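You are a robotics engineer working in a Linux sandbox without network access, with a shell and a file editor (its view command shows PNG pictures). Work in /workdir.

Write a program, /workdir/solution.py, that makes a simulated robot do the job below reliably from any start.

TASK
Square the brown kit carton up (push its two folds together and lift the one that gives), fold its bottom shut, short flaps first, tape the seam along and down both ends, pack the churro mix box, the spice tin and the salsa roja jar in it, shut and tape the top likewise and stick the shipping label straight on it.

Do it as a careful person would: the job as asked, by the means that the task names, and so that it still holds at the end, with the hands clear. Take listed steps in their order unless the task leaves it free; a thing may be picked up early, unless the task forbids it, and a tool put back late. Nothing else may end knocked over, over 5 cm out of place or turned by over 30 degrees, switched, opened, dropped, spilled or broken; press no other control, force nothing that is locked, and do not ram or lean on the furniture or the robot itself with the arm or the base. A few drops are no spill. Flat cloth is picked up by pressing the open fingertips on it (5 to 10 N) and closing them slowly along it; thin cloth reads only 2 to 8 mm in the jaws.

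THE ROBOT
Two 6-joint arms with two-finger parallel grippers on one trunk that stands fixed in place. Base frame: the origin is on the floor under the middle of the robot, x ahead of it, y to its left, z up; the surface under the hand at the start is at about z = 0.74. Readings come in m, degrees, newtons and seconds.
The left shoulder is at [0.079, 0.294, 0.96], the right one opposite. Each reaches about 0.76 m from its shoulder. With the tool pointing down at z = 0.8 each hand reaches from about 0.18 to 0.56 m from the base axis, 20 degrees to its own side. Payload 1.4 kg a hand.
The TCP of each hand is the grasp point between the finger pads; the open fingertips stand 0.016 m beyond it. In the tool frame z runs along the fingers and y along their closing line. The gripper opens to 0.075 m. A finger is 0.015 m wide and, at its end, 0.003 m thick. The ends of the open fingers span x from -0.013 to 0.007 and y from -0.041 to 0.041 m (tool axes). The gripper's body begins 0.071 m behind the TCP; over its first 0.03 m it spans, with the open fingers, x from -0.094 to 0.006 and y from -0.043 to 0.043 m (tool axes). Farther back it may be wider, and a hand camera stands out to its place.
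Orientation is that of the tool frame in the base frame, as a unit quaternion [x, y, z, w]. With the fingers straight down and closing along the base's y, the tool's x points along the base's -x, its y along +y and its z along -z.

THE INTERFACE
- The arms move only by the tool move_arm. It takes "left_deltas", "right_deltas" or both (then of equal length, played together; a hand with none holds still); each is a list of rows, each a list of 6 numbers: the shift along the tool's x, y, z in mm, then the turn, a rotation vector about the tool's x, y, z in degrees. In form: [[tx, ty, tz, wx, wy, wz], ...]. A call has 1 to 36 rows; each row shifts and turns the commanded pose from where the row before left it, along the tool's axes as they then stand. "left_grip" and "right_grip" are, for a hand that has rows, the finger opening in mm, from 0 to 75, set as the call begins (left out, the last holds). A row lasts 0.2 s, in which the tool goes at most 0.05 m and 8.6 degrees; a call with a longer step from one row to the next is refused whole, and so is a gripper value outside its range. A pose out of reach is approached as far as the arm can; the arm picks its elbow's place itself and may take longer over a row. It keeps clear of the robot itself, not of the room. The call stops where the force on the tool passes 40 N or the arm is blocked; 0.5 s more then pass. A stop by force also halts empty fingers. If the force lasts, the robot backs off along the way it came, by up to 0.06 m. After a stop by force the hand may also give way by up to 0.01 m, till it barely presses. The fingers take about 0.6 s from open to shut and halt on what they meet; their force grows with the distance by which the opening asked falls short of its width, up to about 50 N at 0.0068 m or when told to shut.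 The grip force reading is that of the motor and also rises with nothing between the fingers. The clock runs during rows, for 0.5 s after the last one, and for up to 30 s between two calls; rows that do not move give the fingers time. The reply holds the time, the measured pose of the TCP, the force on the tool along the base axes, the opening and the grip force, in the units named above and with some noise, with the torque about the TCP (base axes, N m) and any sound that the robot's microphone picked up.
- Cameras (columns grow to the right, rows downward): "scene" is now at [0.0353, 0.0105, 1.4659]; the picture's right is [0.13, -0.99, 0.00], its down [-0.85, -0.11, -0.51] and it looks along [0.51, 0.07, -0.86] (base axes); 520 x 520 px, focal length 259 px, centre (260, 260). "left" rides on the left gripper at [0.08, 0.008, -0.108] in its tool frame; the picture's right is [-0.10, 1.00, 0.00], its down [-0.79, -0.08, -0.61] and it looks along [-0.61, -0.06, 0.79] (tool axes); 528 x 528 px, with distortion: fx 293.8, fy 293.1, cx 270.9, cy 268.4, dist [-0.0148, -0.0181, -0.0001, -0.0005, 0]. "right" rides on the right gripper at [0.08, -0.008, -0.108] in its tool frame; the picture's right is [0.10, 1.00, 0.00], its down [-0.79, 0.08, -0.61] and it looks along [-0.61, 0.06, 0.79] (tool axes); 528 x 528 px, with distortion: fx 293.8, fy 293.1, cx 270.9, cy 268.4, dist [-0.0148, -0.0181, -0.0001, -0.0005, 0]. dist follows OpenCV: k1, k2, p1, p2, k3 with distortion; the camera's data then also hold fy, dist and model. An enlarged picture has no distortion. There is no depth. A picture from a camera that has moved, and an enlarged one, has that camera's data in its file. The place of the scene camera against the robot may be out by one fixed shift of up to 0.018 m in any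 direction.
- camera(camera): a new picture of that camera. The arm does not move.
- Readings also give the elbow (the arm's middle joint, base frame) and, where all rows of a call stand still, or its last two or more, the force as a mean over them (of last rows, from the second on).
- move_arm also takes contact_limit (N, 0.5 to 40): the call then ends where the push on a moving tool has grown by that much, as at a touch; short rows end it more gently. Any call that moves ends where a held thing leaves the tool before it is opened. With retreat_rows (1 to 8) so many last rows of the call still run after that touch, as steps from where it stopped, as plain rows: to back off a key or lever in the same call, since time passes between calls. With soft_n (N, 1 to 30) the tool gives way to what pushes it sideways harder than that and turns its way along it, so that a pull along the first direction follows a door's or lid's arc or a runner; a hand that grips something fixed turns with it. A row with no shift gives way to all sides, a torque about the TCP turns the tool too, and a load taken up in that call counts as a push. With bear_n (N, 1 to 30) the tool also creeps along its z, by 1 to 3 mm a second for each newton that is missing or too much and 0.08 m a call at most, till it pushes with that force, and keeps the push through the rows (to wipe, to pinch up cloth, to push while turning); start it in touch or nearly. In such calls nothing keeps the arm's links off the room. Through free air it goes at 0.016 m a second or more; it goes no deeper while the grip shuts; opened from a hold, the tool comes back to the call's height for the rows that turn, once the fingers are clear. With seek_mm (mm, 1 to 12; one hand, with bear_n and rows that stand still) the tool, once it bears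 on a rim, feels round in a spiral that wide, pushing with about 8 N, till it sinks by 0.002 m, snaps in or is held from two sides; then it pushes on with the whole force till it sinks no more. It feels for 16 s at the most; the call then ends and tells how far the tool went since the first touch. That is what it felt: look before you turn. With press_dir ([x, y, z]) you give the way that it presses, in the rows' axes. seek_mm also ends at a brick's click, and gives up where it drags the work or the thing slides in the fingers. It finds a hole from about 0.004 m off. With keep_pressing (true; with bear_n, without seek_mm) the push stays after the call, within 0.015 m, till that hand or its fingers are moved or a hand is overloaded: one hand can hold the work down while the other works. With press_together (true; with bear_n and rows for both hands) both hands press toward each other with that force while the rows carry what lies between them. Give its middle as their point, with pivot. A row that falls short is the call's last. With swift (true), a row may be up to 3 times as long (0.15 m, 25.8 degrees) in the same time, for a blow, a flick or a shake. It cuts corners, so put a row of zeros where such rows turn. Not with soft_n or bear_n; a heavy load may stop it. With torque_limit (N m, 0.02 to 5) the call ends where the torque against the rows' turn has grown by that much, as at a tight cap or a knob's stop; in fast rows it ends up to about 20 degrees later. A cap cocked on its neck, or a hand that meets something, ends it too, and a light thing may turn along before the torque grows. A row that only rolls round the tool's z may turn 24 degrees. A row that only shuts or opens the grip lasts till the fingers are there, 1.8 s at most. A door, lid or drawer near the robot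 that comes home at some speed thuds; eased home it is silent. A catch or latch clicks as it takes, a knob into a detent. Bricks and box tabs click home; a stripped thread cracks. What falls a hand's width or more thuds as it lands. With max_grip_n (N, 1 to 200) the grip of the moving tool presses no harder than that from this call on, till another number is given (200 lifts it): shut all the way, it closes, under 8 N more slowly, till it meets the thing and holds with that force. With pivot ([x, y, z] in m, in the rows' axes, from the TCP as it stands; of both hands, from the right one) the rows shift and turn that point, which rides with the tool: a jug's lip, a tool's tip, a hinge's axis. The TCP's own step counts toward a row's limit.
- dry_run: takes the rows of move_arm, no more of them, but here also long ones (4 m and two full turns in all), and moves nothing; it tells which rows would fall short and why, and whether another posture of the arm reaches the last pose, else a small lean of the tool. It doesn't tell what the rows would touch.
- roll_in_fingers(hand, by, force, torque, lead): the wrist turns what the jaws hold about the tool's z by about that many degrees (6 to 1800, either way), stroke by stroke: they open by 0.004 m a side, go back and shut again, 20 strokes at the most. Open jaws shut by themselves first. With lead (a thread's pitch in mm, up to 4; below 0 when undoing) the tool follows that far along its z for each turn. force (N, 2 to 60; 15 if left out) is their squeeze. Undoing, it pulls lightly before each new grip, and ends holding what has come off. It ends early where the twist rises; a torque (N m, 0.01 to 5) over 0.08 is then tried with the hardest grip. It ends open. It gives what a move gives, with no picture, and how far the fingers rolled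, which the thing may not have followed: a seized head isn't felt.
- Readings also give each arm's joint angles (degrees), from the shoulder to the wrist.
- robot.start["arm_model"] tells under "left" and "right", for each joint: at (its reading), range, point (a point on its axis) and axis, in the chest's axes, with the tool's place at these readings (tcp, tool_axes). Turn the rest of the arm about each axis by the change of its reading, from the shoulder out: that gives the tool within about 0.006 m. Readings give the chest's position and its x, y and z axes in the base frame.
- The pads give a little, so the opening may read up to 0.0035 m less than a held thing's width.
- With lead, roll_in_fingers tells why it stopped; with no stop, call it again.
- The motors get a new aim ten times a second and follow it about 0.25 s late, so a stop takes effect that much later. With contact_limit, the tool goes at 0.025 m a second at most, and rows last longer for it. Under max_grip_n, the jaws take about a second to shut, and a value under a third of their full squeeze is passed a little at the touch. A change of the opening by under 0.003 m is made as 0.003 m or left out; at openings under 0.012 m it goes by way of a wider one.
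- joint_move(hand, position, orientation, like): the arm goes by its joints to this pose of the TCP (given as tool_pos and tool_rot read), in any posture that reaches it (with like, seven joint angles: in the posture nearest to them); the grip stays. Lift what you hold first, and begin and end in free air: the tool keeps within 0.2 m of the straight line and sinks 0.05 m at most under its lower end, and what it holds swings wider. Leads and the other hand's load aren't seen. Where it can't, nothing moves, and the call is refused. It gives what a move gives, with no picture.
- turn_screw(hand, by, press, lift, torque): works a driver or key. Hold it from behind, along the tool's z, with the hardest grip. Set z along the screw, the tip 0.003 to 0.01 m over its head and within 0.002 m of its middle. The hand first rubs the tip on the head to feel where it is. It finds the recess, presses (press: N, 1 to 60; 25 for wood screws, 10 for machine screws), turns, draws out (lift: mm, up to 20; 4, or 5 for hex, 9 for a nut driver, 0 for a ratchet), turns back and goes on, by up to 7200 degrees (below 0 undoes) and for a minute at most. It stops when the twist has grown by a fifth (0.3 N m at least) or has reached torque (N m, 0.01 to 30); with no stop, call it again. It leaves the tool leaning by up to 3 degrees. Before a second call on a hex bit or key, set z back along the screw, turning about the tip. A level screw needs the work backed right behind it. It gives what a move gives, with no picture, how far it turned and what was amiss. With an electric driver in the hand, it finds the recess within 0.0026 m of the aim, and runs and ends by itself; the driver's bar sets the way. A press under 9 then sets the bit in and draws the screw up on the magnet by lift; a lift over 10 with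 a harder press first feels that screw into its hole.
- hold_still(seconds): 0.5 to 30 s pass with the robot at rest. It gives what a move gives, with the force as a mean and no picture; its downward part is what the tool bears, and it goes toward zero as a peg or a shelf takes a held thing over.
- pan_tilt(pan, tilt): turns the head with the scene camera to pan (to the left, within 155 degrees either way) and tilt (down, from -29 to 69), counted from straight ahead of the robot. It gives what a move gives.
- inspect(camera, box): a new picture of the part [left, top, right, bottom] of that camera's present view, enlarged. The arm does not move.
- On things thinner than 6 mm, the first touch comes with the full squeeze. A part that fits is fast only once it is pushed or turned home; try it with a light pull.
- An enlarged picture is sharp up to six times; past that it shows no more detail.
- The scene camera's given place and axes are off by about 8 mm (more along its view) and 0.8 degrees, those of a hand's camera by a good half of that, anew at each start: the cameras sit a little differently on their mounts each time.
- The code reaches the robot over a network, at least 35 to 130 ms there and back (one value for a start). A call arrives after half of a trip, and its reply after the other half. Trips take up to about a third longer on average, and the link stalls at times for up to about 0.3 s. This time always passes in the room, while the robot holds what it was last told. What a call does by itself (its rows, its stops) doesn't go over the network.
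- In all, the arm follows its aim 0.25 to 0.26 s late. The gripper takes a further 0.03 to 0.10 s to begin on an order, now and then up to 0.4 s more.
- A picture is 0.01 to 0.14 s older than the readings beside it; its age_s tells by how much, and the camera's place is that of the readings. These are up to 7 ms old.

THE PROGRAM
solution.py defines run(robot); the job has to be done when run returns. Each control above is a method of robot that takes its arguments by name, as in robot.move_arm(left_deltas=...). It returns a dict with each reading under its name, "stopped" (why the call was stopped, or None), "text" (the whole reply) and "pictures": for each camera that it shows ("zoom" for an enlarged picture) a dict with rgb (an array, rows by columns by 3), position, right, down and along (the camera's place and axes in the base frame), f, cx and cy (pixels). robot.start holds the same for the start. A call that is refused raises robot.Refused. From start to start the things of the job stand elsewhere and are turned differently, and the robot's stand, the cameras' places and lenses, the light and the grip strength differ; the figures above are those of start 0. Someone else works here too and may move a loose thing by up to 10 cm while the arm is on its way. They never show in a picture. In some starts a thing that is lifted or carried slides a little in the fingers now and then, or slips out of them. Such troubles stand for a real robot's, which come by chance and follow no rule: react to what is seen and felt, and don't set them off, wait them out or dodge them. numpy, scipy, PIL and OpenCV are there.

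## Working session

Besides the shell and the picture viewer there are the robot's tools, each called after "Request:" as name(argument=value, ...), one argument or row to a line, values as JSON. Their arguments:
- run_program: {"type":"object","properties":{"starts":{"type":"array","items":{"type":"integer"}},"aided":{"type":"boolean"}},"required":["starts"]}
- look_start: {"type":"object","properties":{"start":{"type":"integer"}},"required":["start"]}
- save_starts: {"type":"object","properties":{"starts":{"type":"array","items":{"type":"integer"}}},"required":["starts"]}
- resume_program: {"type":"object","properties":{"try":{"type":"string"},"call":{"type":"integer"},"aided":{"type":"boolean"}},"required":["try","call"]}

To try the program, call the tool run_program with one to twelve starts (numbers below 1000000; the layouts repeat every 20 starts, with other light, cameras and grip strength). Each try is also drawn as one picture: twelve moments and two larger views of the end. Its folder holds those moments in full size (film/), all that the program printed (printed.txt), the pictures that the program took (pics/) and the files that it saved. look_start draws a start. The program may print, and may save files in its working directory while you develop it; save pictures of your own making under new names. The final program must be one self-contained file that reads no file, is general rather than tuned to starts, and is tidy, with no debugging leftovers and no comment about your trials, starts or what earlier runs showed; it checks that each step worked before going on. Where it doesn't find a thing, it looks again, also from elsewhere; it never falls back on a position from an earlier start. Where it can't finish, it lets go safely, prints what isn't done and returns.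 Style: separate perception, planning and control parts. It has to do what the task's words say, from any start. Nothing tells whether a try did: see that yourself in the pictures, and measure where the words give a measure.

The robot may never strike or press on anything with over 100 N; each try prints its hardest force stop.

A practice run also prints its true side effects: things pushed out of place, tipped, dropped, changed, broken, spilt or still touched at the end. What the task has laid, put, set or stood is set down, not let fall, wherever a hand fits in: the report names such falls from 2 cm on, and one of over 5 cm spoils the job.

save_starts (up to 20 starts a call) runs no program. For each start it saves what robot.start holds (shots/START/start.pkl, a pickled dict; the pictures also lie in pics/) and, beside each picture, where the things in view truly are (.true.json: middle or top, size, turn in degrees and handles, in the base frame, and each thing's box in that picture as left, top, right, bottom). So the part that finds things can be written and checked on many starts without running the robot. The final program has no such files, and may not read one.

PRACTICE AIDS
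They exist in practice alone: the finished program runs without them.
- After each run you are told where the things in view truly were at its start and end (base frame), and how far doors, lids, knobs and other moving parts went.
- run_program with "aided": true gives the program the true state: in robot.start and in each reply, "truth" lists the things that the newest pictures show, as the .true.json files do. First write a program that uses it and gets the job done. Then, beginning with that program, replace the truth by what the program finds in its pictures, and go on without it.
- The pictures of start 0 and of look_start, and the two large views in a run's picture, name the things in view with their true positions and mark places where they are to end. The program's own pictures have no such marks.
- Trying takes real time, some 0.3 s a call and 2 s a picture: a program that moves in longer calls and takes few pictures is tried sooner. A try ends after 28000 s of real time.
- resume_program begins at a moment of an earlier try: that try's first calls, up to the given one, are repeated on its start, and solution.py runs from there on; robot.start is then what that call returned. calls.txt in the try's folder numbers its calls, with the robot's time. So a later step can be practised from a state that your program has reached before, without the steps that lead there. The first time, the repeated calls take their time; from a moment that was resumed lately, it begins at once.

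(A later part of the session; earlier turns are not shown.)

```bash
cd /workdir; for s in 23 5 28 7 34 36 21 37 31 38 19 22; do echo "== $s"; grep -E "FAIL|DONE (3|8|9|10)|!stopped" runs/065_start$s/log.txt | cut -c1-150 | head -24; done
```

```text
== 23
[248 402s] DONE 3 shutting and taping its bottom
[366 616s] FAIL whole/seal/shut_long_flaps/expect_carton the carton is not where it was
[493 781s] DONE 8 shutting and taping its top
[544 861s] DONE 9 sticking the label on
[558 879s] DONE 10 putting the tape gun back
== 5
  !stopped move_arm stopped in row 5 (right hand): the held thing left the tool; the commanded pose is now the measured one
[88 176s] FAIL take/stroke/drive/halt stopped in row 5 (right hand): the held thing left the tool; the commanded pose is now the measured one
[258 414s] DONE 3 shutting and taping its bottom
[474 752s] DONE 8 shutting and taping its top
[525 822s] DONE 9 sticking the label on
[539 838s] DONE 10 putting the tape gun back
== 28
[222 396s] DONE 3 shutting and taping its bottom
[425 741s] DONE 8 shutting and taping its top
[474 825s] DONE 9 sticking the label on
[503 858s] FAIL _run_code/whole/return_gun/carry the tape gun could not be picked up
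[532 894s] FAIL _run_code/whole/return_gun/carry the tape gun could not be picked up
[561 929s] FAIL _run_code/whole/return_gun/carry the tape gun could not be picked up
[590 964s] FAIL _run_code/whole/return_gun/carry the tape gun could not be picked up
[619 998s] FAIL _run_code/whole/return_gun/carry the tape gun could not be picked up
[648 1032s] FAIL _run_code/whole/return_gun/carry the tape gun could not be picked up
[677 1066s] FAIL _run_code/whole/return_gun/carry the tape gun could not be picked up
[705 1099s] FAIL _run_code/whole/return_gun/carry the tape gun could not be picked up
== 7
[229 409s] DONE 3 shutting and taping its bottom
  !stopped move_arm stopped in row 3 (right hand): the held thing left the tool; the commanded pose is now the measured one
[389 689s] FAIL take/stroke/drive/halt stopped in row 3 (right hand): the held thing left the tool; the commanded pose is now the measured one
[492 862s] DONE 8 shutting and taping its top
[533 920s] DONE 9 sticking the label on
[547 939s] DONE 10 putting the tape gun back
== 34
[224 394s] DONE 3 shutting and taping its bottom
[435 742s] DONE 8 shutting and taping its top
[488 819s] DONE 9 sticking the label on
[502 836s] DONE 10 putting the tape gun back
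== 36
[223 358s] DONE 3 shutting and taping its bottom
[434 685s] DONE 8 shutting and taping its top
[480 741s] DONE 9 sticking the label on
[494 757s] DONE 10 putting the tape gun back
== 21
[220 376s] DONE 3 shutting and taping its bottom
[467 762s] DONE 8 shutting and taping its top
[511 818s] DONE 9 sticking the label on
[525 833s] DONE 10 putting the tape gun back
== 37
[202 348s] DONE 3 shutting and taping its bottom
[329 584s] FAIL whole/seal/shut_long_flaps/expect_carton the carton is not where it was
[434 737s] DONE 8 shutting and taping its top
[475 793s] DONE 9 sticking the label on
[489 810s] DONE 10 putting the tape gun back
== 31
[152 279s] FAIL whole/seal/shut_long_flaps/fold the fingers have slipped off a long flap
  !stopped move_arm stopped in row 7 (right hand): the arm was blocked; the commanded pose is now the measured one
  !stopped move_arm stopped in row 4 (left hand): the arm was blocked (hand on something outside); the commanded pose is now the measured one
[218 364s] FAIL take/travel/drive/halt stopped in row 4 (left hand): the arm was blocked (hand on something outside); the commanded pose is now the m
[223 364s] FAIL stroke/along/command/reaching a pose is out of the right arm's reach
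  !stopped move_arm stopped in row 2 (right hand): the force on the tool passed its limit at 40 N (the readings are from after the stop); the commande
[268 428s] FAIL take/stroke/drive/halt stopped in row 2 (right hand): the force on the tool passed its limit at 40 N (the readings are from after the
  !stopped move_arm stopped in row 3 (right hand): the force on the tool passed its limit at 40 N (the readings are from after the stop); the commande
[271 429s] FAIL take_gun/stroke/drive/halt stopped in row 3 (right hand): the force on the tool passed its limit at 40 N (the readings are from after 
  !stopped move_arm stopped in row 2 (right hand): the arm was blocked; the commanded pose is now the measured one
[379 549s] FAIL bear/stroke/drive/halt stopped in row 2 (right hand): the arm was blocked; the commanded pose is now the measured one
  !stopped move_arm stopped in row 5 (right hand): the force on the tool passed its limit at 40 N (the readings are from after the stop); the commande
[408 584s] FAIL take/stroke/drive/halt stopped in row 5 (right hand): the force on the tool passed its limit at 40 N (the readings are from after the
  !stopped move_arm stopped in row 1 (right hand): the force on the tool passed its limit at 40 N (the readings are from after the stop); the commande
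[411 585s] FAIL relax/stroke/drive/halt stopped in row 1 (right hand): the force on the tool passed its limit at 40 N (the readings are from after the
  !stopped move_arm stopped in row 5 (right hand): the force on the tool passed its limit at 40 N (the readings are from after the stop); the commande
[428 604s] FAIL take/stroke/drive/halt stopped in row 5 (right hand): the force on the tool passed its limit at 40 N (the readings are from after the
  !stopped move_arm stopped in row 3 (right hand): the force on the tool passed its limit at 40 N (the readings are from after the stop); the commande
[432 606s] FAIL back_off/stroke/drive/halt stopped in row 3 (right hand): the force on the tool passed its limit at 40 N (the readings are from after 
== 38
[164 320s] FAIL whole/seal/shut_long_flaps/fold the fingers have slipped off a long flap
[204 373s] FAIL whole/seal/shut_long_flaps/fold a long flap does not give
[338 551s] DONE 3 shutting and taping its bottom
[469 792s] FAIL whole/seal/shut_long_flaps/expect_carton the carton is not where it was
[573 952s] DONE 8 shutting and taping its top
== 19
  !stopped move_arm stopped in row 9 (left hand): the held thing left the tool; the commanded pose is now the measured one
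[28 69s] FAIL put/travel/drive/halt stopped in row 9 (left hand): the held thing left the tool; the commanded pose is now the measured one
[40 86s] FAIL retrieve/lay_flat/carry/plan_transfer no way to carry the salsa roja jar
[43 92s] FAIL retrieve/lay_flat/carry/plan_transfer no way to carry the salsa roja jar
[45 95s] FAIL retrieve/lay_flat/carry/plan_transfer no way to carry the salsa roja jar
[47 98s] FAIL retrieve/lay_flat/carry/plan_transfer no way to carry the salsa roja jar
[49 100s] FAIL retrieve/lay_flat/carry/plan_transfer no way to carry the salsa roja jar
[51 104s] FAIL retrieve/lay_flat/carry/plan_transfer no way to carry the salsa roja jar
== 22
[177 292s] FAIL whole/seal/shut_long_flaps/fold a long flap does not give
[281 441s] DONE 3 shutting and taping its bottom
[416 663s] FAIL whole/seal/shut_long_flaps/fold the fingers have slipped off a long flap
[455 710s] FAIL _run_code/whole/seal/shut_long_flaps the fingers have slipped off a long flap
[496 763s] FAIL _run_code/whole/seal/shut_long_flaps the fingers have slipped off a long flap
[536 814s] FAIL _run_code/whole/seal/shut_long_flaps the fingers have slipped off a long flap
[575 864s] FAIL _run_code/whole/seal/shut_long_flaps the fingers have slipped off a long flap
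[614 915s] FAIL _run_code/whole/seal/shut_long_flaps the fingers have slipped off a long flap
[651 965s] FAIL _run_code/whole/seal/shut_long_flaps the fingers have slipped off a long flap
```

```bash
cd /workdir; for s in 28 38 22 31 19; do echo "=== $s"; grep -E "FAIL|DONE|!stopped" runs/065_start$s/log.txt | cut -c1-220 | head -40; done; tail -20 runs/065_start38/log.txt | cut -c1-250
```

```text
=== 28
[21 24s] DONE 0 finding the things
[72 148s] DONE 1 squaring the carton
[82 172s] DONE 2 standing it bottom up
[222 396s] DONE 3 shutting and taping its bottom
[240 439s] DONE 4 turning it over
[263 479s] DONE 5 packing the churro mix box
[278 506s] DONE 6 packing the spice tin
[293 532s] DONE 7 packing the salsa roja jar
[425 741s] DONE 8 shutting and taping its top
[474 825s] DONE 9 sticking the label on
[503 858s] FAIL _run_code/whole/return_gun/carry the tape gun could not be picked up
[532 894s] FAIL _run_code/whole/return_gun/carry the tape gun could not be picked up
[561 929s] FAIL _run_code/whole/return_gun/carry the tape gun could not be picked up
[590 964s] FAIL _run_code/whole/return_gun/carry the tape gun could not be picked up
[619 998s] FAIL _run_code/whole/return_gun/carry the tape gun could not be picked up
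[648 1032s] FAIL _run_code/whole/return_gun/carry the tape gun could not be picked up
[677 1066s] FAIL _run_code/whole/return_gun/carry the tape gun could not be picked up
[705 1099s] FAIL _run_code/whole/return_gun/carry the tape gun could not be picked up
=== 38
[19 22s] DONE 0 finding the things
[72 150s] DONE 1 squaring the carton
[82 181s] DONE 2 standing it bottom up
[164 320s] FAIL whole/seal/shut_long_flaps/fold the fingers have slipped off a long flap
[204 373s] FAIL whole/seal/shut_long_flaps/fold a long flap does not give
[338 551s] DONE 3 shutting and taping its bottom
[356 595s] DONE 4 turning it over
[380 636s] DONE 5 packing the churro mix box
[401 667s] DONE 6 packing the spice tin
[416 691s] DONE 7 packing the salsa roja jar
[469 792s] FAIL whole/seal/shut_long_flaps/expect_carton the carton is not where it was
[573 952s] DONE 8 shutting and taping its top
=== 22
[21 22s] DONE 0 finding the things
[73 140s] DONE 1 squaring the carton
[83 164s] DONE 2 standing it bottom up
[177 292s] FAIL whole/seal/shut_long_flaps/fold a long flap does not give
[281 441s] DONE 3 shutting and taping its bottom
[299 491s] DONE 4 turning it over
[323 529s] DONE 5 packing the churro mix box
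[338 553s] DONE 6 packing the spice tin
[353 575s] DONE 7 packing the salsa roja jar
[416 663s] FAIL whole/seal/shut_long_flaps/fold the fingers have slipped off a long flap
[455 710s] FAIL _run_code/whole/seal/shut_long_flaps the fingers have slipped off a long flap
[496 763s] FAIL _run_code/whole/seal/shut_long_flaps the fingers have slipped off a long flap
[536 814s] FAIL _run_code/whole/seal/shut_long_flaps the fingers have slipped off a long flap
[575 864s] FAIL _run_code/whole/seal/shut_long_flaps the fingers have slipped off a long flap
[614 915s] FAIL _run_code/whole/seal/shut_long_flaps the fingers have slipped off a long flap
[651 965s] FAIL _run_code/whole/seal/shut_long_flaps the fingers have slipped off a long flap
=== 31
[21 23s] DONE 0 finding the things
[67 140s] DONE 1 squaring the carton
[77 165s] DONE 2 standing it bottom up
[152 279s] FAIL whole/seal/shut_long_flaps/fold the fingers have slipped off a long flap
  !stopped move_arm stopped in row 7 (right hand): the arm was blocked; the commanded pose is now the measured one
  !stopped move_arm stopped in row 4 (left hand): the arm was blocked (hand on something outside); the commanded pose is now the measured one
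[218 364s] FAIL take/travel/drive/halt stopped in row 4 (left hand): the arm was blocked (hand on something outside); the commanded pose is now the m
[223 364s] FAIL stroke/along/command/reaching a pose is out of the right arm's reach
  !stopped move_arm stopped in row 2 (right hand): the force on the tool passed its limit at 40 N (the readings are from after the stop); the commanded pose is now the measured one
[268 428s] FAIL take/stroke/drive/halt stopped in row 2 (right hand): the force on the tool passed its limit at 40 N (the readings are from after the
  !stopped move_arm stopped in row 3 (right hand): the force on the tool passed its limit at 40 N (the readings are from after the stop); the commanded pose is now the measured one
[271 429s] FAIL take_gun/stroke/drive/halt stopped in row 3 (right hand): the force on the tool passed its limit at 40 N (the readings are from after the
  !stopped move_arm stopped in row 2 (right hand): the arm was blocked; the commanded pose is now the measured one
[379 549s] FAIL bear/stroke/drive/halt stopped in row 2 (right hand): the arm was blocked; the commanded pose is now the measured one
  !stopped move_arm stopped in row 5 (right hand): the force on the tool passed its limit at 40 N (the readings are from after the stop); the commanded pose is now the measured one
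[408 584s] FAIL take/stroke/drive/halt stopped in row 5 (right hand): the force on the tool passed its limit at 40 N (the readings are from after the
  !stopped move_arm stopped in row 1 (right hand): the force on the tool passed its limit at 40 N (the readings are from after the stop); the commanded pose is now the measured one
[411 585s] FAIL relax/stroke/drive/halt stopped in row 1 (right hand): the force on the tool passed its limit at 40 N (the readings are from after the
  !stopped move_arm stopped in row 5 (right hand): the force on the tool passed its limit at 40 N (the readings are from after the stop); the commanded pose is now the measured one
[428 604s] FAIL take/stroke/drive/halt stopped in row 5 (right hand): the force on the tool passed its limit at 40 N (the readings are from after the
  !stopped move_arm stopped in row 3 (right hand): the force on the tool passed its limit at 40 N (the readings are from after the stop); the commanded pose is now the measured one
[432 606s] FAIL back_off/stroke/drive/halt stopped in row 3 (right hand): the force on the tool passed its limit at 40 N (the readings are from after the
=== 19
[21 25s] DONE 0 finding the things
  !stopped move_arm stopped in row 9 (left hand): the held thing left the tool; the commanded pose is now the measured one
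[28 69s] FAIL put/travel/drive/halt stopped in row 9 (left hand): the held thing left the tool; the commanded pose is now the measured one
[40 86s] FAIL retrieve/lay_flat/carry/plan_transfer no way to carry the salsa roja jar
[43 92s] FAIL retrieve/lay_flat/carry/plan_transfer no way to carry the salsa roja jar
[45 95s] FAIL retrieve/lay_flat/carry/plan_transfer no way to carry the salsa roja jar
[47 98s] FAIL retrieve/lay_flat/carry/plan_transfer no way to carry the salsa roja jar
[49 100s] FAIL retrieve/lay_flat/carry/plan_transfer no way to carry the salsa roja jar
[51 104s] FAIL retrieve/lay_flat/carry/plan_transfer no way to carry the salsa roja jar
[578 998s]  see whole/recover 0.72 on its sh [454 -145 -89] c88 [90 90 90 90] err [4 -8 -0] c88 [90 90 90 90]
[580 1029s]  see whole/recover 0.72 on its sh [454 -144 -89] c88 [90 90 90 90] err [4 -7 -0] c88 [90 90 90 90]
[582 1060s]  see whole/recover 0.76 on its sh [454 -145 -89] c88 [90 90 90 90] err [4 -7 -0] c88 [90 90 90 90]
[584 1091s]  see whole/recover 0.73 on its sh [454 -145 -89] c87 [90 90 90 90] err [4 -8 -0] c88 [90 90 90 90]
[586 1122s]  see whole/recover 0.75 on its sh [454 -145 -89] c88 [90 90 90 90] err [4 -8 -0] c88 [90 90 90 90]
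[588 1153s]  see whole/recover 0.74 on its sh [454 -145 -89] c87 [90 90 90 90] err [4 -8 -0] c88 [90 90 90 90]
Traceback (most recent call last):
  File "/workdir/lib/core.py", line 2208, in travel
    routes[hand] = find_route(hand, at[hand], targets[hand], balls[hand], solids, other, self.routes[hand])
                   ~~~~~~~~~~^^^^^^^^^^^^^^^^^^^^^^^^^^^^^^^^^^^^^^^^^^^^^^^^^^^^^^^^^^^^^^^^^^^^^^^^^^^^^^
  File "/workdir/lib/core.py", line 1186, in find_route
    return find_route(hand, start, goal, balls, solids, other, known, .012)
  File "/workdir/lib/core.py", line 1187, in find_route
    raise Failure(f"no clear way for the {hand} arm")
core.Failure: no clear way for the left arm
[592 1188s]  confirm tape  True [350 -706 30] [-16 -8 -1]
[602 1200s]  confirm tape  True [379 -730 24] [-15 -8 -0]
[604 1203s] look [-0.114 -0.654 -0.748] 0.3875526110952802
[608 1211s] look [ 0.324  0.661 -0.677] 0.5190958640866408
[612 1216s] end
```

```bash
cd /workdir; wc -l src/*; cat src/80_job.py
```

```text
   121 src/00_geometry.py
   140 src/10_arm.py
   150 src/20_things.py
   303 src/30_vision.py
   196 src/35_find.py
   114 src/40_calibration.py
   173 src/50_room.py
   137 src/52_handling.py
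   460 src/54_carton.py
   122 src/56_packing.py
    89 src/58_places.py
   320 src/60_rig.py
   277 src/70_bench.py
   102 src/75_roller.py
   671 src/80_job.py
    16 src/90_run.py
  3391 total


# ======================================================================================
# Control: the steps of the job
# ======================================================================================

ATTEMPTS = 7


def in_step(steps):
    """From a list of aims for both hands to a list for each hand."""
    return {hand: [step[hand] for step in steps] for hand in HANDS}


def leaning_into(T, push, slack):
    """A fingertip that pushes sideways stays behind its reading by the slack of the wrist."""
    return shifted(T, slack * push * [1, 1, 0])


class Job(Bench):
    def __init__(self, robot):
        super().__init__(robot)
        self.places = None
        self.creased = False  # whether the upper short flaps stay level
        self.taped = 0  # how many parts of the tape's way are done
        self.labelled = False

    def fixtures(self):
        return self.room.without("carton", GUN, *GOODS)

    def weight(self):
        return CARTON_WEIGHT + sum(WEIGHTS[name] for name in self.packed)

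    # ---- making room ----

    def parking(self, name, swept):
        """Places for one of the goods outside the swept part; best are those that will do until it is packed."""
        start, packing = self.poses[name], Carton(self.places.packing, ON_BOTTOM)
        goals = free_places(name, start[:2, 3], self.table, self.room.without(name, "table"), swept)
        costs = effort(goals, start) - 4 * goals[:, 1, 3] + 2 * (self.places.late.room(name, goals) < .012)
        best = np.argsort(costs)[:400]
        goals, costs = goals[best], costs[best]
        if len(goals):
            solids = self.room.without(name, "carton") + sheets(packing.faces())
            picks = packing_picks(name, goals, *plan_packing_grasps(packing, name, []), solids).max((1, 2))
            costs = costs - np.clip(picks, -.5, 1.2)
        return goals, costs

    def hemmed_in(self, name):
        """Whether the open carton will keep the left hand from one of the goods."""
        solids = self.fixtures() + sheets(Carton(self.places.packing, ON_BOTTOM).faces())
        return handling(LEFT, self.poses[name][None], grasps(name)[0], solids).max() < .3

    def clear(self, swept):
        """Moves the goods out of the swept part of the table, in whichever order works, and the gun if need be."""
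        failure = None
        for name in 2 * sorted(set(GOODS) - set(self.packed), key=lambda name: -self.poses[name][1, 3]):
            if swept.room(name, self.poses[name]) < .004 or self.hemmed_in(name):
                try:
                    plan_transfer(name, self.poses[name], *self.parking(name, swept), self.room.without(name))
                except Failure as error:
                    failure = error
                    continue
                self.carry(name, lambda: self.parking(name, swept))
        if any(swept.room(name, self.poses[name]) < -.012 for name in set(GOODS) - set(self.packed)):
            raise failure or Failure("the goods are in the way")
        if swept.hits(GUN, self.poses[GUN]):
            self.move_gun(swept)

    def handiness(self, poses):
        """The merit of taking the gun with the grasp for taping, at each of these poses."""
        solids = self.room.without(GUN, "carton") + sheets(Carton(self.places.taping, ON_FLAPS).faces())
        return handling(RIGHT, poses, TAPING_GRASP[None], solids)[:, 0]

    def move_gun(self, swept):
        """Lays the gun clear of the swept part, and handy for taping if it can."""
        def choose():
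            goals = free_places(GUN, self.poses[GUN][:2, 3], self.table, self.room.without(GUN, "table"), swept, .35)
            handy, room = self.handiness(goals), self.places.late.room(GUN, goals)
            return goals, effort(goals, self.poses[GUN]) + 1.5 * (handy < .4) - np.clip(handy, -2, .8) / 2 - 15 * np.minimum(room, .02)

        self.carry(GUN, choose, [RIGHT])

    def stage_gun(self):
        for _ in range(2):
            if self.handiness(self.poses[GUN][None])[0] < .15:
                self.move_gun(Swept(cartons=[self.carton, Carton(self.places.taping, ON_FLAPS)]))

    def return_gun(self):
        """Lays the gun where it was taken from, by way of another place if no one grasp suits both."""
        def choose():
            shifts = np.array(list(itertools.product((-.012, 0, .012), (-.012, 0, .012), (-6, 0, 6))))
            goals = [resting(GUN, *(place_of(home) + shift)) for shift in shifts]
            stops = free_places(GUN, home[:2, 3], self.table, self.room.without(GUN, "table"), Swept(), .15)
            return np.array([*goals, *stops]), np.r_[np.abs(shifts) @ [15, 15, .03], 4 + 5 * effort(stops, home)]

        home = self.homes.get(GUN)
        for _ in range(4):
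            if home is None or all(gap(self.poses[GUN] @ pose(point), home @ pose(point))[0] < .03 for point in (0 * X, ROLL)):
                return
            self.carry(GUN, choose, [RIGHT])
        raise Failure("the tape gun is not back in its place")

    # ---- squaring ----

    def slide_flat(self, goal):
        """Draws the flat carton to the goal under the fingertips."""
        rig = self.rig
        strokes, width = planned(*plan_sliding(self.carton, goal, self.table, self.room.without("carton")), "reach the flat carton")
        self.rest(*set(HANDS) - set(strokes))
        rig.travel({hand: shifted(poses[0], .03 * Z) for hand, poses in strokes.items()}, dict.fromkeys(strokes, width))
        self.expect_carton()
        for hand, poses in strokes.items():
            force = 5 * (.4 * unit(poses[-1][:3, 3] - poses[0][:3, 3]) - Z)
            strokes[hand] = [poses[0], Aim(poses[0], -5 * Z), *(Aim(T, force) for T in poses[1:]), poses[-1], shifted(poses[-1], .03 * Z)]
        rig.stroke(strokes, speed=.08)
        self.note_carton(goal)
        self.rest(*strokes)
        self.see_carton()

    def square_up(self):
        """Makes room, brings the flat carton within reach of both hands and squares it."""
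        def plan(solids):
            return next(plan_squaring([self.carton.place], self.table, solids))

        if self.carton.corner > 76:
            return
        if self.places is None or self.carton.corner < 12 and self.carton.off(self.places.flat) > .03 < self.carton.off(self.places.squaring):
            self.places = Places(self.carton.but(corner=FLAT), self.table, self.fixtures(), self.room.solids[GUN])
        places = self.places
        self.clear(places.early)
        for slides in range(4):
            near = self.carton.off(places.squaring) < .025 + .01 * slides and abs(self.carton.place[2] - places.squaring[2]) < 4 + 2 * slides
            least = min(places.squaring_score - .4 * (1 + slides) if near else np.inf, 0 if self.carton.corner > 12 else np.inf)
            styles, score = plan(self.fixtures())
            if plan(self.room.without("carton"))[1] <= least < score:
                self.clear(places.early + squaring_sweep(self.carton, styles))
            styles, score = plan(self.room.without("carton"))
            if score > least:
                return self.square(styles)
            self.slide_flat(Carton(places.squaring, corner=FLAT))
        raise Failure("the flat carton does not come to its place")

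    def break_open(self, styles):
        """Feels for the table beside both folds, pushes the carton against the left fingertip and lifts the right fold."""
        rig, carton = self.rig, self.carton
        floors = dict.fromkeys(HANDS, 0.)

        def on_floor(*steps):
            return in_step([{hand: Aim(shifted(aim.T, floors[hand] * Z), aim.force, aim.at) for hand, aim in step.items()} for step in steps])

        rig.travel({hand: aim.T for hand, aim in skidding(carton, styles, .014, .04).items()}, {LEFT: 0, RIGHT: SKID})
        self.expect_carton()
        for _ in range(2):
            rig.stroke(on_floor(skidding(carton, styles, .014, 0, 0, 2.5)), speed=.08)
            floors = {hand: np.clip(floors[hand] - rig.lag(hand)[2], -.012, .012) for hand in HANDS}
        along = carton.ground[:3, 0]
        carton = carton.but(place=carton.place - (.014 + rig.lag(LEFT) @ along) * along)
        self.note_carton(carton)
        steps = [skidding(carton, styles, 0, 0, push, 2.5) for push in (0, 5, 8, 13)]
        for step, up, push in zip(steps[2:], (.04, .05), (8, 13)):
            step[RIGHT] = fold_aim(carton, RIGHT, styles[RIGHT], .257, up, (-push, 0))
        rig.stroke(on_floor(*steps), speed=.04)

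    def square(self, styles):
        """Raises the right fold and bends the corners past square until they stay so."""
        rig = self.rig
        if self.carton.corner < 12:
            self.break_open(styles)
            carton = self.carton
        else:
            carton = self.carton
            rig.travel({hand: aim.T for hand, aim in raising(carton, styles, carton.corner, 0, .02).items()}, {LEFT: 0, RIGHT: SKID})
            rig.stroke(in_step([raising(carton, styles, carton.corner, 0)]), speed=.06)
        rig.stroke(in_step([raising(carton, styles, max(corner, carton.corner), push) for corner, push in ((35, 13), (50, 9))]), speed=.06)
        if np.linalg.norm(np.subtract(*(apply(rig.tool(hand), FOLD_TIPS[hand]) for hand in HANDS))) > .35:
            raise Failure("the carton did not open")
        rig.stroke(in_step([raising(carton, styles, *step) for step in ((70, 5), (90, 3), (112, 3), (133, 3.5))]), speed=.08)
        rig.pause(5)
        steps = [raising(carton, styles, corner, 0, .018) for corner in (115, 95, 70)]
        self.note_carton(Carton(carton.place))
        rig.stroke(in_step(steps + [{hand: backed(aim.T, .04) for hand, aim in steps[-1].items()}]), speed=.15)
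        self.see_carton(*self.other_states())
        if self.carton.corner <= 76:
            raise Failure("the carton does not stay square")

    # ---- turning ----

    def turn(self, goal, angle):
        """Takes the carton by its ends, rolls it about its length and sets it down at the goal."""
        rig, start = self.rig, self.carton
        poses, lengthwise, width = planned(*plan_turning(start, goal, angle, self.room.without("carton")), "turn the carton")
        squeeze = SQUEEZE + len(self.packed)

        def aims(k, off=0., push=0., lift=0.):
            return {hand: Aim(shifted(poses[hand][k], -SIDE[hand] * off * lengthwise[k]), SIDE[hand] * push * lengthwise[k] + lift * Z)
                    for hand in HANDS}

        rig.travel({hand: aim.T for hand, aim in aims(0, .025).items()}, {LEFT: width, RIGHT: 0})
        self.expect_carton()
        rig.stroke(in_step([aims(0), aims(0, 0, squeeze)]), speed=.06)
        if abs((rig.lag(LEFT) - rig.lag(RIGHT)) @ lengthwise[0]) > .022:
            raise Failure("the hands did not meet the carton's ends")
        rig.stroke(in_step([aims(k, 0, squeeze, self.weight() / 2) for k in range(1, len(lengthwise) - 1)] + [aims(-1, 0, squeeze)]), speed=.1)
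        self.note_carton(goal)
        rig.stroke(in_step([aims(-1), aims(-1, .03)]), speed=.08)
        if not self.see_carton(*[start.but(place=goal.place)] * bool(angle)) or self.carton.stance != goal.stance:
            raise Failure("the carton did not turn")

    def grip_flap(self, hand, T):
        self.rig.stroke({hand: [T]})
        self.rig.grip({hand: 0}, max_grip_n=200)
        if not .0012 < self.rig.widths[hand] < .008:
            raise Failure("the jaws missed a flap")

    def lead(self, goal, plan, force):
        """Takes the carton by a flap and leads it to the goal, with a force for its weight or friction."""
        rig, start = self.rig, self.carton
        hand, (*poses, entry, exit) = planned(*plan, "take the carton by a flap")
        self.rest(OTHER[hand])
        rig.travel({hand: entry}, {hand: LEADING_GAP})
        self.expect_carton()
        self.grip_flap(hand, poses[0])
        rig.stroke({hand: [*(Aim(T, force) for T in poses[1:-1]), poses[-1]]}, speed=.1)
        self.note_carton(goal)
        rig.grip({hand: LEADING_GAP})
        rig.stroke({hand: [exit, raised(hand, exit, .025)]}, speed=.2)
        if not self.see_carton(*[start.but(place=goal.place)] * (start.stance != goal.stance)) or self.carton.stance != goal.stance:
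            raise Failure("the carton did not follow the hand")

    def shift(self, place, within=.02):
        """Slides the carton to a place, by a flap or else between both hands."""
        for tries in range(3):
            if self.carton.off(place) > within + .008 * tries:
                goal = self.carton.but(place=place)
                plan = plan_leading(self.carton, goal, self.room.without("carton"))
                if plan[1] > -9 or self.carton.loose and self.carton.short.min() < 80:
                    self.lead(goal, plan, self.weight() / 2 * unit(goal.T[:3, 3] - self.carton.T[:3, 3]))
                else:
                    self.turn(goal, 0)

    def roll_up(self, handy):
        """Stands the lying carton on its far end, after sliding it to the handy place or near it if need be."""
        solids = self.room.without("carton")

        def score(place):
            goal = self.carton.but(place=place)
            leading = plan_leading(self.carton, goal, solids)[1] + .5 if goal.loose else 1
            return min(self.places.upright(goal, solids)[1], leading, 100 * clearance(surface_points(goal.faces()), .005, solids[1:]))

        if self.places.upright(self.carton, solids)[1] < -.3:
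            with contextlib.suppress(NoWay):
                self.shift(max(handy + np.array([(0, 0, 0), (.02, -.04, -5), (.04, -.08, -5), (.04, 0, 0)]), key=score), .012)
        goal = self.places.upright(self.carton, solids)[0]
        self.lead(goal, plan_standing(self.carton, goal, solids), self.weight() * Z)

    def stand_up(self):
        """Stands the squared carton bottom up."""
        if self.carton.stance == LYING:
            self.square_up()
            self.roll_up(self.places.squaring + DRIFT)

    def turn_over(self):
        """Stands the carton on its taped bottom, in two quarter turns."""
        lying = Carton(self.places.turning, short=90, long=90)
        if self.carton.stance == ON_FLAPS:
            self.clear(self.places.turning_over_sweep(self.fixtures(), self.room.solids[GUN]))
            if plan_turning(self.carton, lying, -90, self.room.without("carton"))[1] < .1:
                self.shift(lying.place, .012)
            self.turn(lying, -90)
        if self.carton.stance == LYING:
            self.roll_up(lying.place)

    # ---- folding and taping ----

    def fold(self, hand, poses, pushes, backing):
        """Folds a long flap step by step as it gives. The other hand may back the carton, and then feels how far it sways."""
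< truncated lines 295-394 >
... None)
        pin = Aim(rig.aims[RIGHT].T, -PINNING * Z)
        rig.stroke({LEFT: [grip], RIGHT: [pin]})
        if rig.lag(RIGHT)[2] > .018:
            raise Failure("the fingers have slipped off a long flap")
        drift = gripped * (origin - rig.lag(LEFT)) @ across * across
        self.note_carton(self.carton.but(place=self.carton.place + drift))
        if not gripped:
            place = self.carton.place
            self.see_carton()
            drift = (self.carton.place - place) * [1, 1, 0]
            rig.travel({LEFT: shifted(grip, drift)})
        *near, above = [shifted(T, drift) for T in poses[LEFT]]
        rig.grip({LEFT: .03})
        rig.stroke({LEFT: [shifted(grip, .055 * Z + drift)]}, speed=.15)
        rig.stroke({LEFT: [raised(LEFT, above, .03), above]}, speed=.2, turning=40, openings={LEFT: 0})
        drift = drift + self.fold(LEFT, near, pushes[LEFT], pin)
        spreading = [Aim(shifted(T, drift), -force * Z) for T, force in zip(spreading, SPREADING)]
        rig.stroke({LEFT: spreading[:2], RIGHT: [pin]})
        lack = np.clip(rig.lag(LEFT) @ across, 0, .022)
        rig.stroke({LEFT: [Aim(shifted(aim.T, -lack / 2 * across), aim.force) for aim in spreading[2:]]}, openings={LEFT: HOLDING_GAP + lack})
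        rig.lift_off(RIGHT)
        if abs(rig.lag(LEFT)[2]) > .012 or abs(rig.lag(LEFT) @ across) > .014:
            raise Failure("the long flaps do not lie flat")
        self.note_carton(self.carton.but(short=90, long=90))

    def take_gun(self):
        for _ in range(3):
            self.stage_gun()
            try:
                if self.take(RIGHT, GUN, TAPING_GRASP):
                    return
            except Stopped:
                if self.rig.loads[RIGHT]:
                    raise
                self.rig.stroke({RIGHT: [backed(self.rig.tool(RIGHT), APPROACH)]}, openings={RIGHT: OPEN}, max_grip_n=200)
                self.find(GUN)
        raise Failure("the tape gun could not be picked up")

    def bring_gun(self, place):
        """Brings the roller just over a place on the tape's way; a gun that pivots meanwhile is taken anew."""
        for _ in range(3):
            self.take_gun()
            roller = Roller(self.rig, self.carton)
            self.rig.travel({RIGHT: roller.aim(*place, .035).T})
            if not self.gun_has_pivoted():
                roller.sight()
                roller.glide((*place, .01))
                return roller
            self.put(RIGHT, self.poses[GUN])
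        raise Failure("the tape gun does not stay straight in the fingers")

    def measure_for_taping(self):
        """Measures the carton with the camera of the hand that is to guide the gun."""
        seen = self.see_carton()
        carton, fit = self.sight_carton(self.carton, hand=RIGHT)
        if fit > SURE:
            self.note_carton(carton)
        elif not seen:
            raise Failure("the carton is not to be seen")

    def lay(self, roller, part, places):
        """Rolls one of the four parts of the tape on; a part that was done before makes no sound."""
        if not self.rig.aims[RIGHT].force.any():
            roller.land(*places[0])
        roller.roll(places, part < self.taped)
        self.taped = max(self.taped, part + 1)
        self.note_carton(roller.carton)

    def tape(self):
        """Runs one strip up the right wall, along the seam and down the left wall, and cuts it."""
        (wall, first_half, second_half), lid = TAPE_WAY, self.carton.lid
        last, hold = planned(*plan_taping(self.carton, self.room.without("carton")), "hold the carton against the roller")
        rig, roller = self.rig, self.bring_gun((first_half if self.taped < 2 else second_half)[0])
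        if self.taped < 2:
            roller.feel(*first_half[0])
            roller.glide((*first_half[0], .014), (-END - BEND / 2, 106, .025), (-END - BEND, 110, .028), (*wall[0], .025), (*wall[0], .01))
            self.lay(roller, 0, wall)
            roller.glide(wall[-1], (-END - BEND, 110, .01), (-END - BEND / 2, 106, .014), (*first_half[0], .012))
            self.lay(roller, 1, first_half)
            self.lift_left()
        self.lay(roller, 2, second_half)
        hold = Aim(self.carton.lid @ inv(lid) @ hold.T, hold.force)
        roller.glide(second_half[-1], (END, last, .012), (END + BEND / 2, last, .02), (END + BEND, last, .022))
        rig.travel({LEFT: shifted(hold.T, .03 * Z)}, {LEFT: 0})
        rig.stroke({LEFT: [hold.T, Aim(hold.T, hold.force * Z), hold]})
        roller.glide((END + BEND, last, .03), (BRINK, last, .025), (BRINK, last, .006))
        self.lay(roller, 3, [(BRINK, last), (TAIL, last)])
        roller.glide((TAIL, last), (TAIL + .01, last, .008))
        self.lift_left()
        roller.glide(*CUTTING)

    def lift_left(self):
        self.rig.lift_off(LEFT)
        self.rest(LEFT)

    def seal(self):
        """Folds the upper end shut, short flaps first, and tapes it."""
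        if self.taped < 4:
            self.stage_gun()
            self.fold_short_flaps()
            if self.carton.off(self.places.taping) > .035 or tapability(self.carton, self.room.without("carton")) < 0:
                with contextlib.suppress(NoWay):
                    self.shift(self.places.taping, .012)
            if self.taped < 2:
                self.shut_long_flaps()
            self.measure_for_taping()
            self.tape()
            self.put(RIGHT, self.poses[GUN])
        self.see_carton(self.carton.but(long=SPRUNG))
        self.taped = 0
        if self.carton.long.min() < 80:
            raise Failure("the tape does not hold the flaps")
        self.creased = False

    # ---- packing and labelling ----

    def pick_for_packing(self, name, beside):
        """Picks one of the goods up with a grasp that leaves room in the carton, after laying it handier if need be."""
        grips, rooms = plan_packing_grasps(self.carton, name, beside)

        def handier():
            goals = free_places(name, self.poses[name][:2, 3], self.table, self.room.without(name, "table"), Swept(cartons=[self.carton]))
            goals = goals[np.argsort(effort(goals, self.poses[name]) - 4 * goals[:, 1, 3])[:600]]
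            picks = packing_picks(name, goals, grips, rooms, self.room.without(name)).max((1, 2))
            return goals[picks > -9], effort(goals[picks > -9], self.poses[name]) - picks[picks > -9]

        for _ in range(4):
            scores = packing_picks(name, self.poses[name][None], grips, rooms, self.room.without(name))[0]
            side, k = np.unravel_index(scores.argmax(), scores.shape)
            if scores.max() <= -9:
                self.carry(name, handier)
            elif self.take(LEFT, name, symmetries(name)[side] @ grips[k]):
                self.rig.loads[LEFT].T = self.rig.loads[LEFT].T @ symmetries(name)[side]
                return grips[k]
        raise Failure(f"the {name} could not be picked up")

    def pack(self, name):
        """Sets one of the goods down on the carton's floor."""
        rig = self.rig
        if name in self.packed:
            return
        if self.carton.off(self.places.packing) > .05 or roominess(self.carton) < roominess(self.carton.but(place=self.places.packing)) - .002:
            self.shift(self.places.packing, .012)
        self.rest(RIGHT)
        beside = [s for other, T in self.packed.items() for s in thing_solids(other, self.carton.ground @ T)]
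        grip = self.pick_for_packing(name, beside)
        self.see_carton()
        way = plan_packing_way(self.carton, name, grip, beside)
        rig.travel({LEFT: way[-1]})
        self.expect_carton()
        for level, legs in ((5, way[5:4:-1]), (2, way[4:1:-1]), (0, [*way[1::-1], Aim(way[0], -1.5 * Z)])):
            rig.stroke({LEFT: legs}, speed=.09)
            if level == 2:
                rig.settle(LEFT)
            if rig.lag(LEFT)[2] < -.018:
                rig.stroke({LEFT: way[level + 1:]})
                raise Failure(f"the {name} does not go down into the carton")
        if not rig.holds(LEFT):
            raise Failure(f"the {name} has slipped out of the fingers")
        self.packed[name] = resting_in(name, inv(self.carton.ground) @ rig.tool(LEFT) @ rig.loads[LEFT].T)
        rig.loads[LEFT] = None
        rig.grip({LEFT: gripped_width(name) + .012}, max_grip_n=200)
        rig.stroke({LEFT: way[1:]}, speed=.15)

    def label_on_feeder(self):
        return self.confirm(LABEL, [self.rig.view("scene", apply(self.poses[LABEL], CORNERS * .11))], self.poses[LABEL])

    def label_on_carton(self):
        """The label's place on the carton's top, if it is there."""
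        lid = self.carton.lid @ pose(BOARD * Z)
        for hand in (None, RIGHT):
            view = self.look_from(hand, lid[:3, 3]) if hand else self.rig.view("scene", apply(lid, CORNERS * [.16, .12, .02]))
            place, fit = fit_thing([view], LABEL, self.carton.place - [0, 0, 90], (.05, .05, 15), pose((lid[2, 3] - SHAPES[LABEL][1]) * Z))
            if fit > LIKELY:
                return place_of(inv(self.carton.ground) @ planar(*place, TABLE))

    def pinch_label(self, pinch):
        """Takes the label by its overhang and lifts it; the fingers go in deeper each time that it stays behind."""
        rig, label = self.rig, self.poses[LABEL]
        rig.travel({LEFT: backed(label @ pinch, .045)}, {LEFT: PINCH_GAP})
        shift, fit = find_label_shift(rig.view(LEFT), label)
        if fit < SURE and not self.label_on_feeder():
            raise Failure("the label is not where it was")
        for deeper in (.004, .009, .014):
            at = label @ pose((fit > SURE) * shift @ label[:3, :3] * [1, .5, 1] + [0, deeper, -DROOP]) @ pinch
            rig.stroke({LEFT: [backed(at, .035)]}, speed=.08)
            rig.settle(LEFT)
            rig.stroke({LEFT: [at]}, speed=.08)
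            rig.grip({LEFT: 0}, wait=.6)
            rig.stroke({LEFT: [shifted(at, .015 * Z), shifted(at, .07 * Z)]}, speed=.06)
            shift, fit = find_label_shift(rig.view(LEFT), label)
            if fit < .6:
                return
            rig.stroke({LEFT: [backed(shifted(at, .07 * Z), .045)]}, openings={LEFT: PINCH_GAP})
        raise Failure("the fingers miss the label")

    def lay_label(self):
        """Lays the label along the seam and presses it on."""
        rig = self.rig

        def plan(carton):
            return plan_label(self.poses[LABEL], carton, self.room.without(LABEL, "carton"))

        def score(place):
            goal, solids = self.carton.but(place=place), self.room.without("carton")
            room = clearance(surface_points(goal.faces()), .02, solids[1:] + thing_solids(GUN, self.homes[GUN]))
            return min(plan(goal)[1], plan_turning(self.carton, goal, 0, solids)[1] + .5, 40 * room, .7) - self.carton.off(place)

        if plan(self.carton)[1] < .35:
            best = max(self.places.labelling, key=score)
            if score(best) > plan(self.carton)[1]:
                self.shift(best, .012)
        self.rest(*HANDS)
        if not self.label_on_feeder():
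            self.find(LABEL, around(self.poses[LABEL], .13))
        pinch, held, spot, laying, taps = planned(*plan(self.carton), "stick the label on")
        self.pinch_label(pinch)
        del self.room.solids[LABEL]
        rig.loads[LEFT] = Load(LABEL, held)
        rig.travel({LEFT: laying[0]})
        if self.label_on_feeder():
            rig.loads[LEFT] = None
            raise Failure("the fingers missed the label")
        self.expect_carton()
        rig.stroke({LEFT: laying[1:]}, speed=.05)
        rig.loads[LEFT], self.labelled = None, True
        rig.travel({RIGHT: shifted(taps[0], .03 * Z)}, {RIGHT: .04})
        rig.stroke({RIGHT: [taps[0], Aim(taps[0], -TAPPING * Z)]}, speed=.08)
        rig.grip({LEFT: .008})
        away = shifted(laying[-1], -.03 * spot[:3, 1])
        rig.stroke({LEFT: [away, raised(LEFT, away, .04)]}, speed=.05)
        self.rest(LEFT)
        for width in (.056, .016):
            rig.stroke({RIGHT: [rig.aims[RIGHT].T, shifted(rig.aims[RIGHT].T, .012 * Z)]})
            rig.grip({RIGHT: width})
            rig.stroke({RIGHT: [aim for T in taps for aim in (shifted(T, .01 * Z), T, Aim(T, -TAPPING * Z), Aim(T, -TAPPING * Z), T, shifted(T, .01 * Z))]})
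            taps = taps[::-1]
        rig.stroke({RIGHT: [raised(RIGHT, taps[0], .05)]})

    def stick_label(self):
        if not self.labelled:
            self.lay_label()
        self.rest(*HANDS)
        self.see_carton()
        place = self.label_on_carton()
        if place is None:
            self.find(LABEL, around(self.poses[LABEL], .06))
            self.labelled = False
            raise Failure("the label has stayed on the feeder")
        if abs(wrap(place[2] + 90, 180)) > 10:
            print("The label has come to lie askew.")

    # ---- the whole job ----

    def other_states(self):
        """What else the carton may look like after a step that went amiss."""
        carton = self.carton
        if carton.stance == LYING and carton.loose:
            return [carton.but(corner=corner) for corner in (FLAT, 25, 45, 65, 90)] + [Carton(carton.place, ON_FLAPS)]
        if carton.stance == LYING:
            return [Carton(carton.place, ON_BOTTOM), Carton(carton.place, ON_FLAPS, short=90, long=90)]
        states = [carton.but(long=SPRUNG if carton.long.min() > 80 else 90)] * bool(self.taped)
        if carton.loose:
            return states + [Carton(carton.place, corner=corner) for corner in (60, 90) if carton.short.max() < 20]
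        return states + [Carton(carton.place, short=90, long=90)] * (not self.packed)

    def recover(self):
        if self.creased and self.taped < 2:
            self.note_carton(self.carton.but(long=np.minimum(self.carton.long, SPRUNG)))
        self.let_go()
        if self.places:
            self.see_carton(*self.other_states())
            if self.carton.long.min() < 80:
                self.taped = min(self.taped, 1)
        for name in sorted(set(self.fallen) - set(self.packed)):
            self.retrieve(name)

    def attempt(self, step, *arguments):
        """Does a step, with a fresh look and a new beginning where it fails."""
        for tries in itertools.count(1):
            try:
                if tries > 1:
                    self.recover()
                return step(*arguments)
            except Failure:
                if tries == ATTEMPTS:
                    raise

    def steps(self):
        return [("finding the things", self.survey), ("squaring the carton", self.square_up),
                ("standing it bottom up", self.stand_up), ("shutting and taping its bottom", self.seal),
                ("turning it over", self.turn_over), *((f"packing the {name}", self.pack, name) for name in GOODS),
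                ("shutting and taping its top", self.seal), ("sticking the label on", self.stick_label),
                ("putting the tape gun back", self.return_gun)]
```

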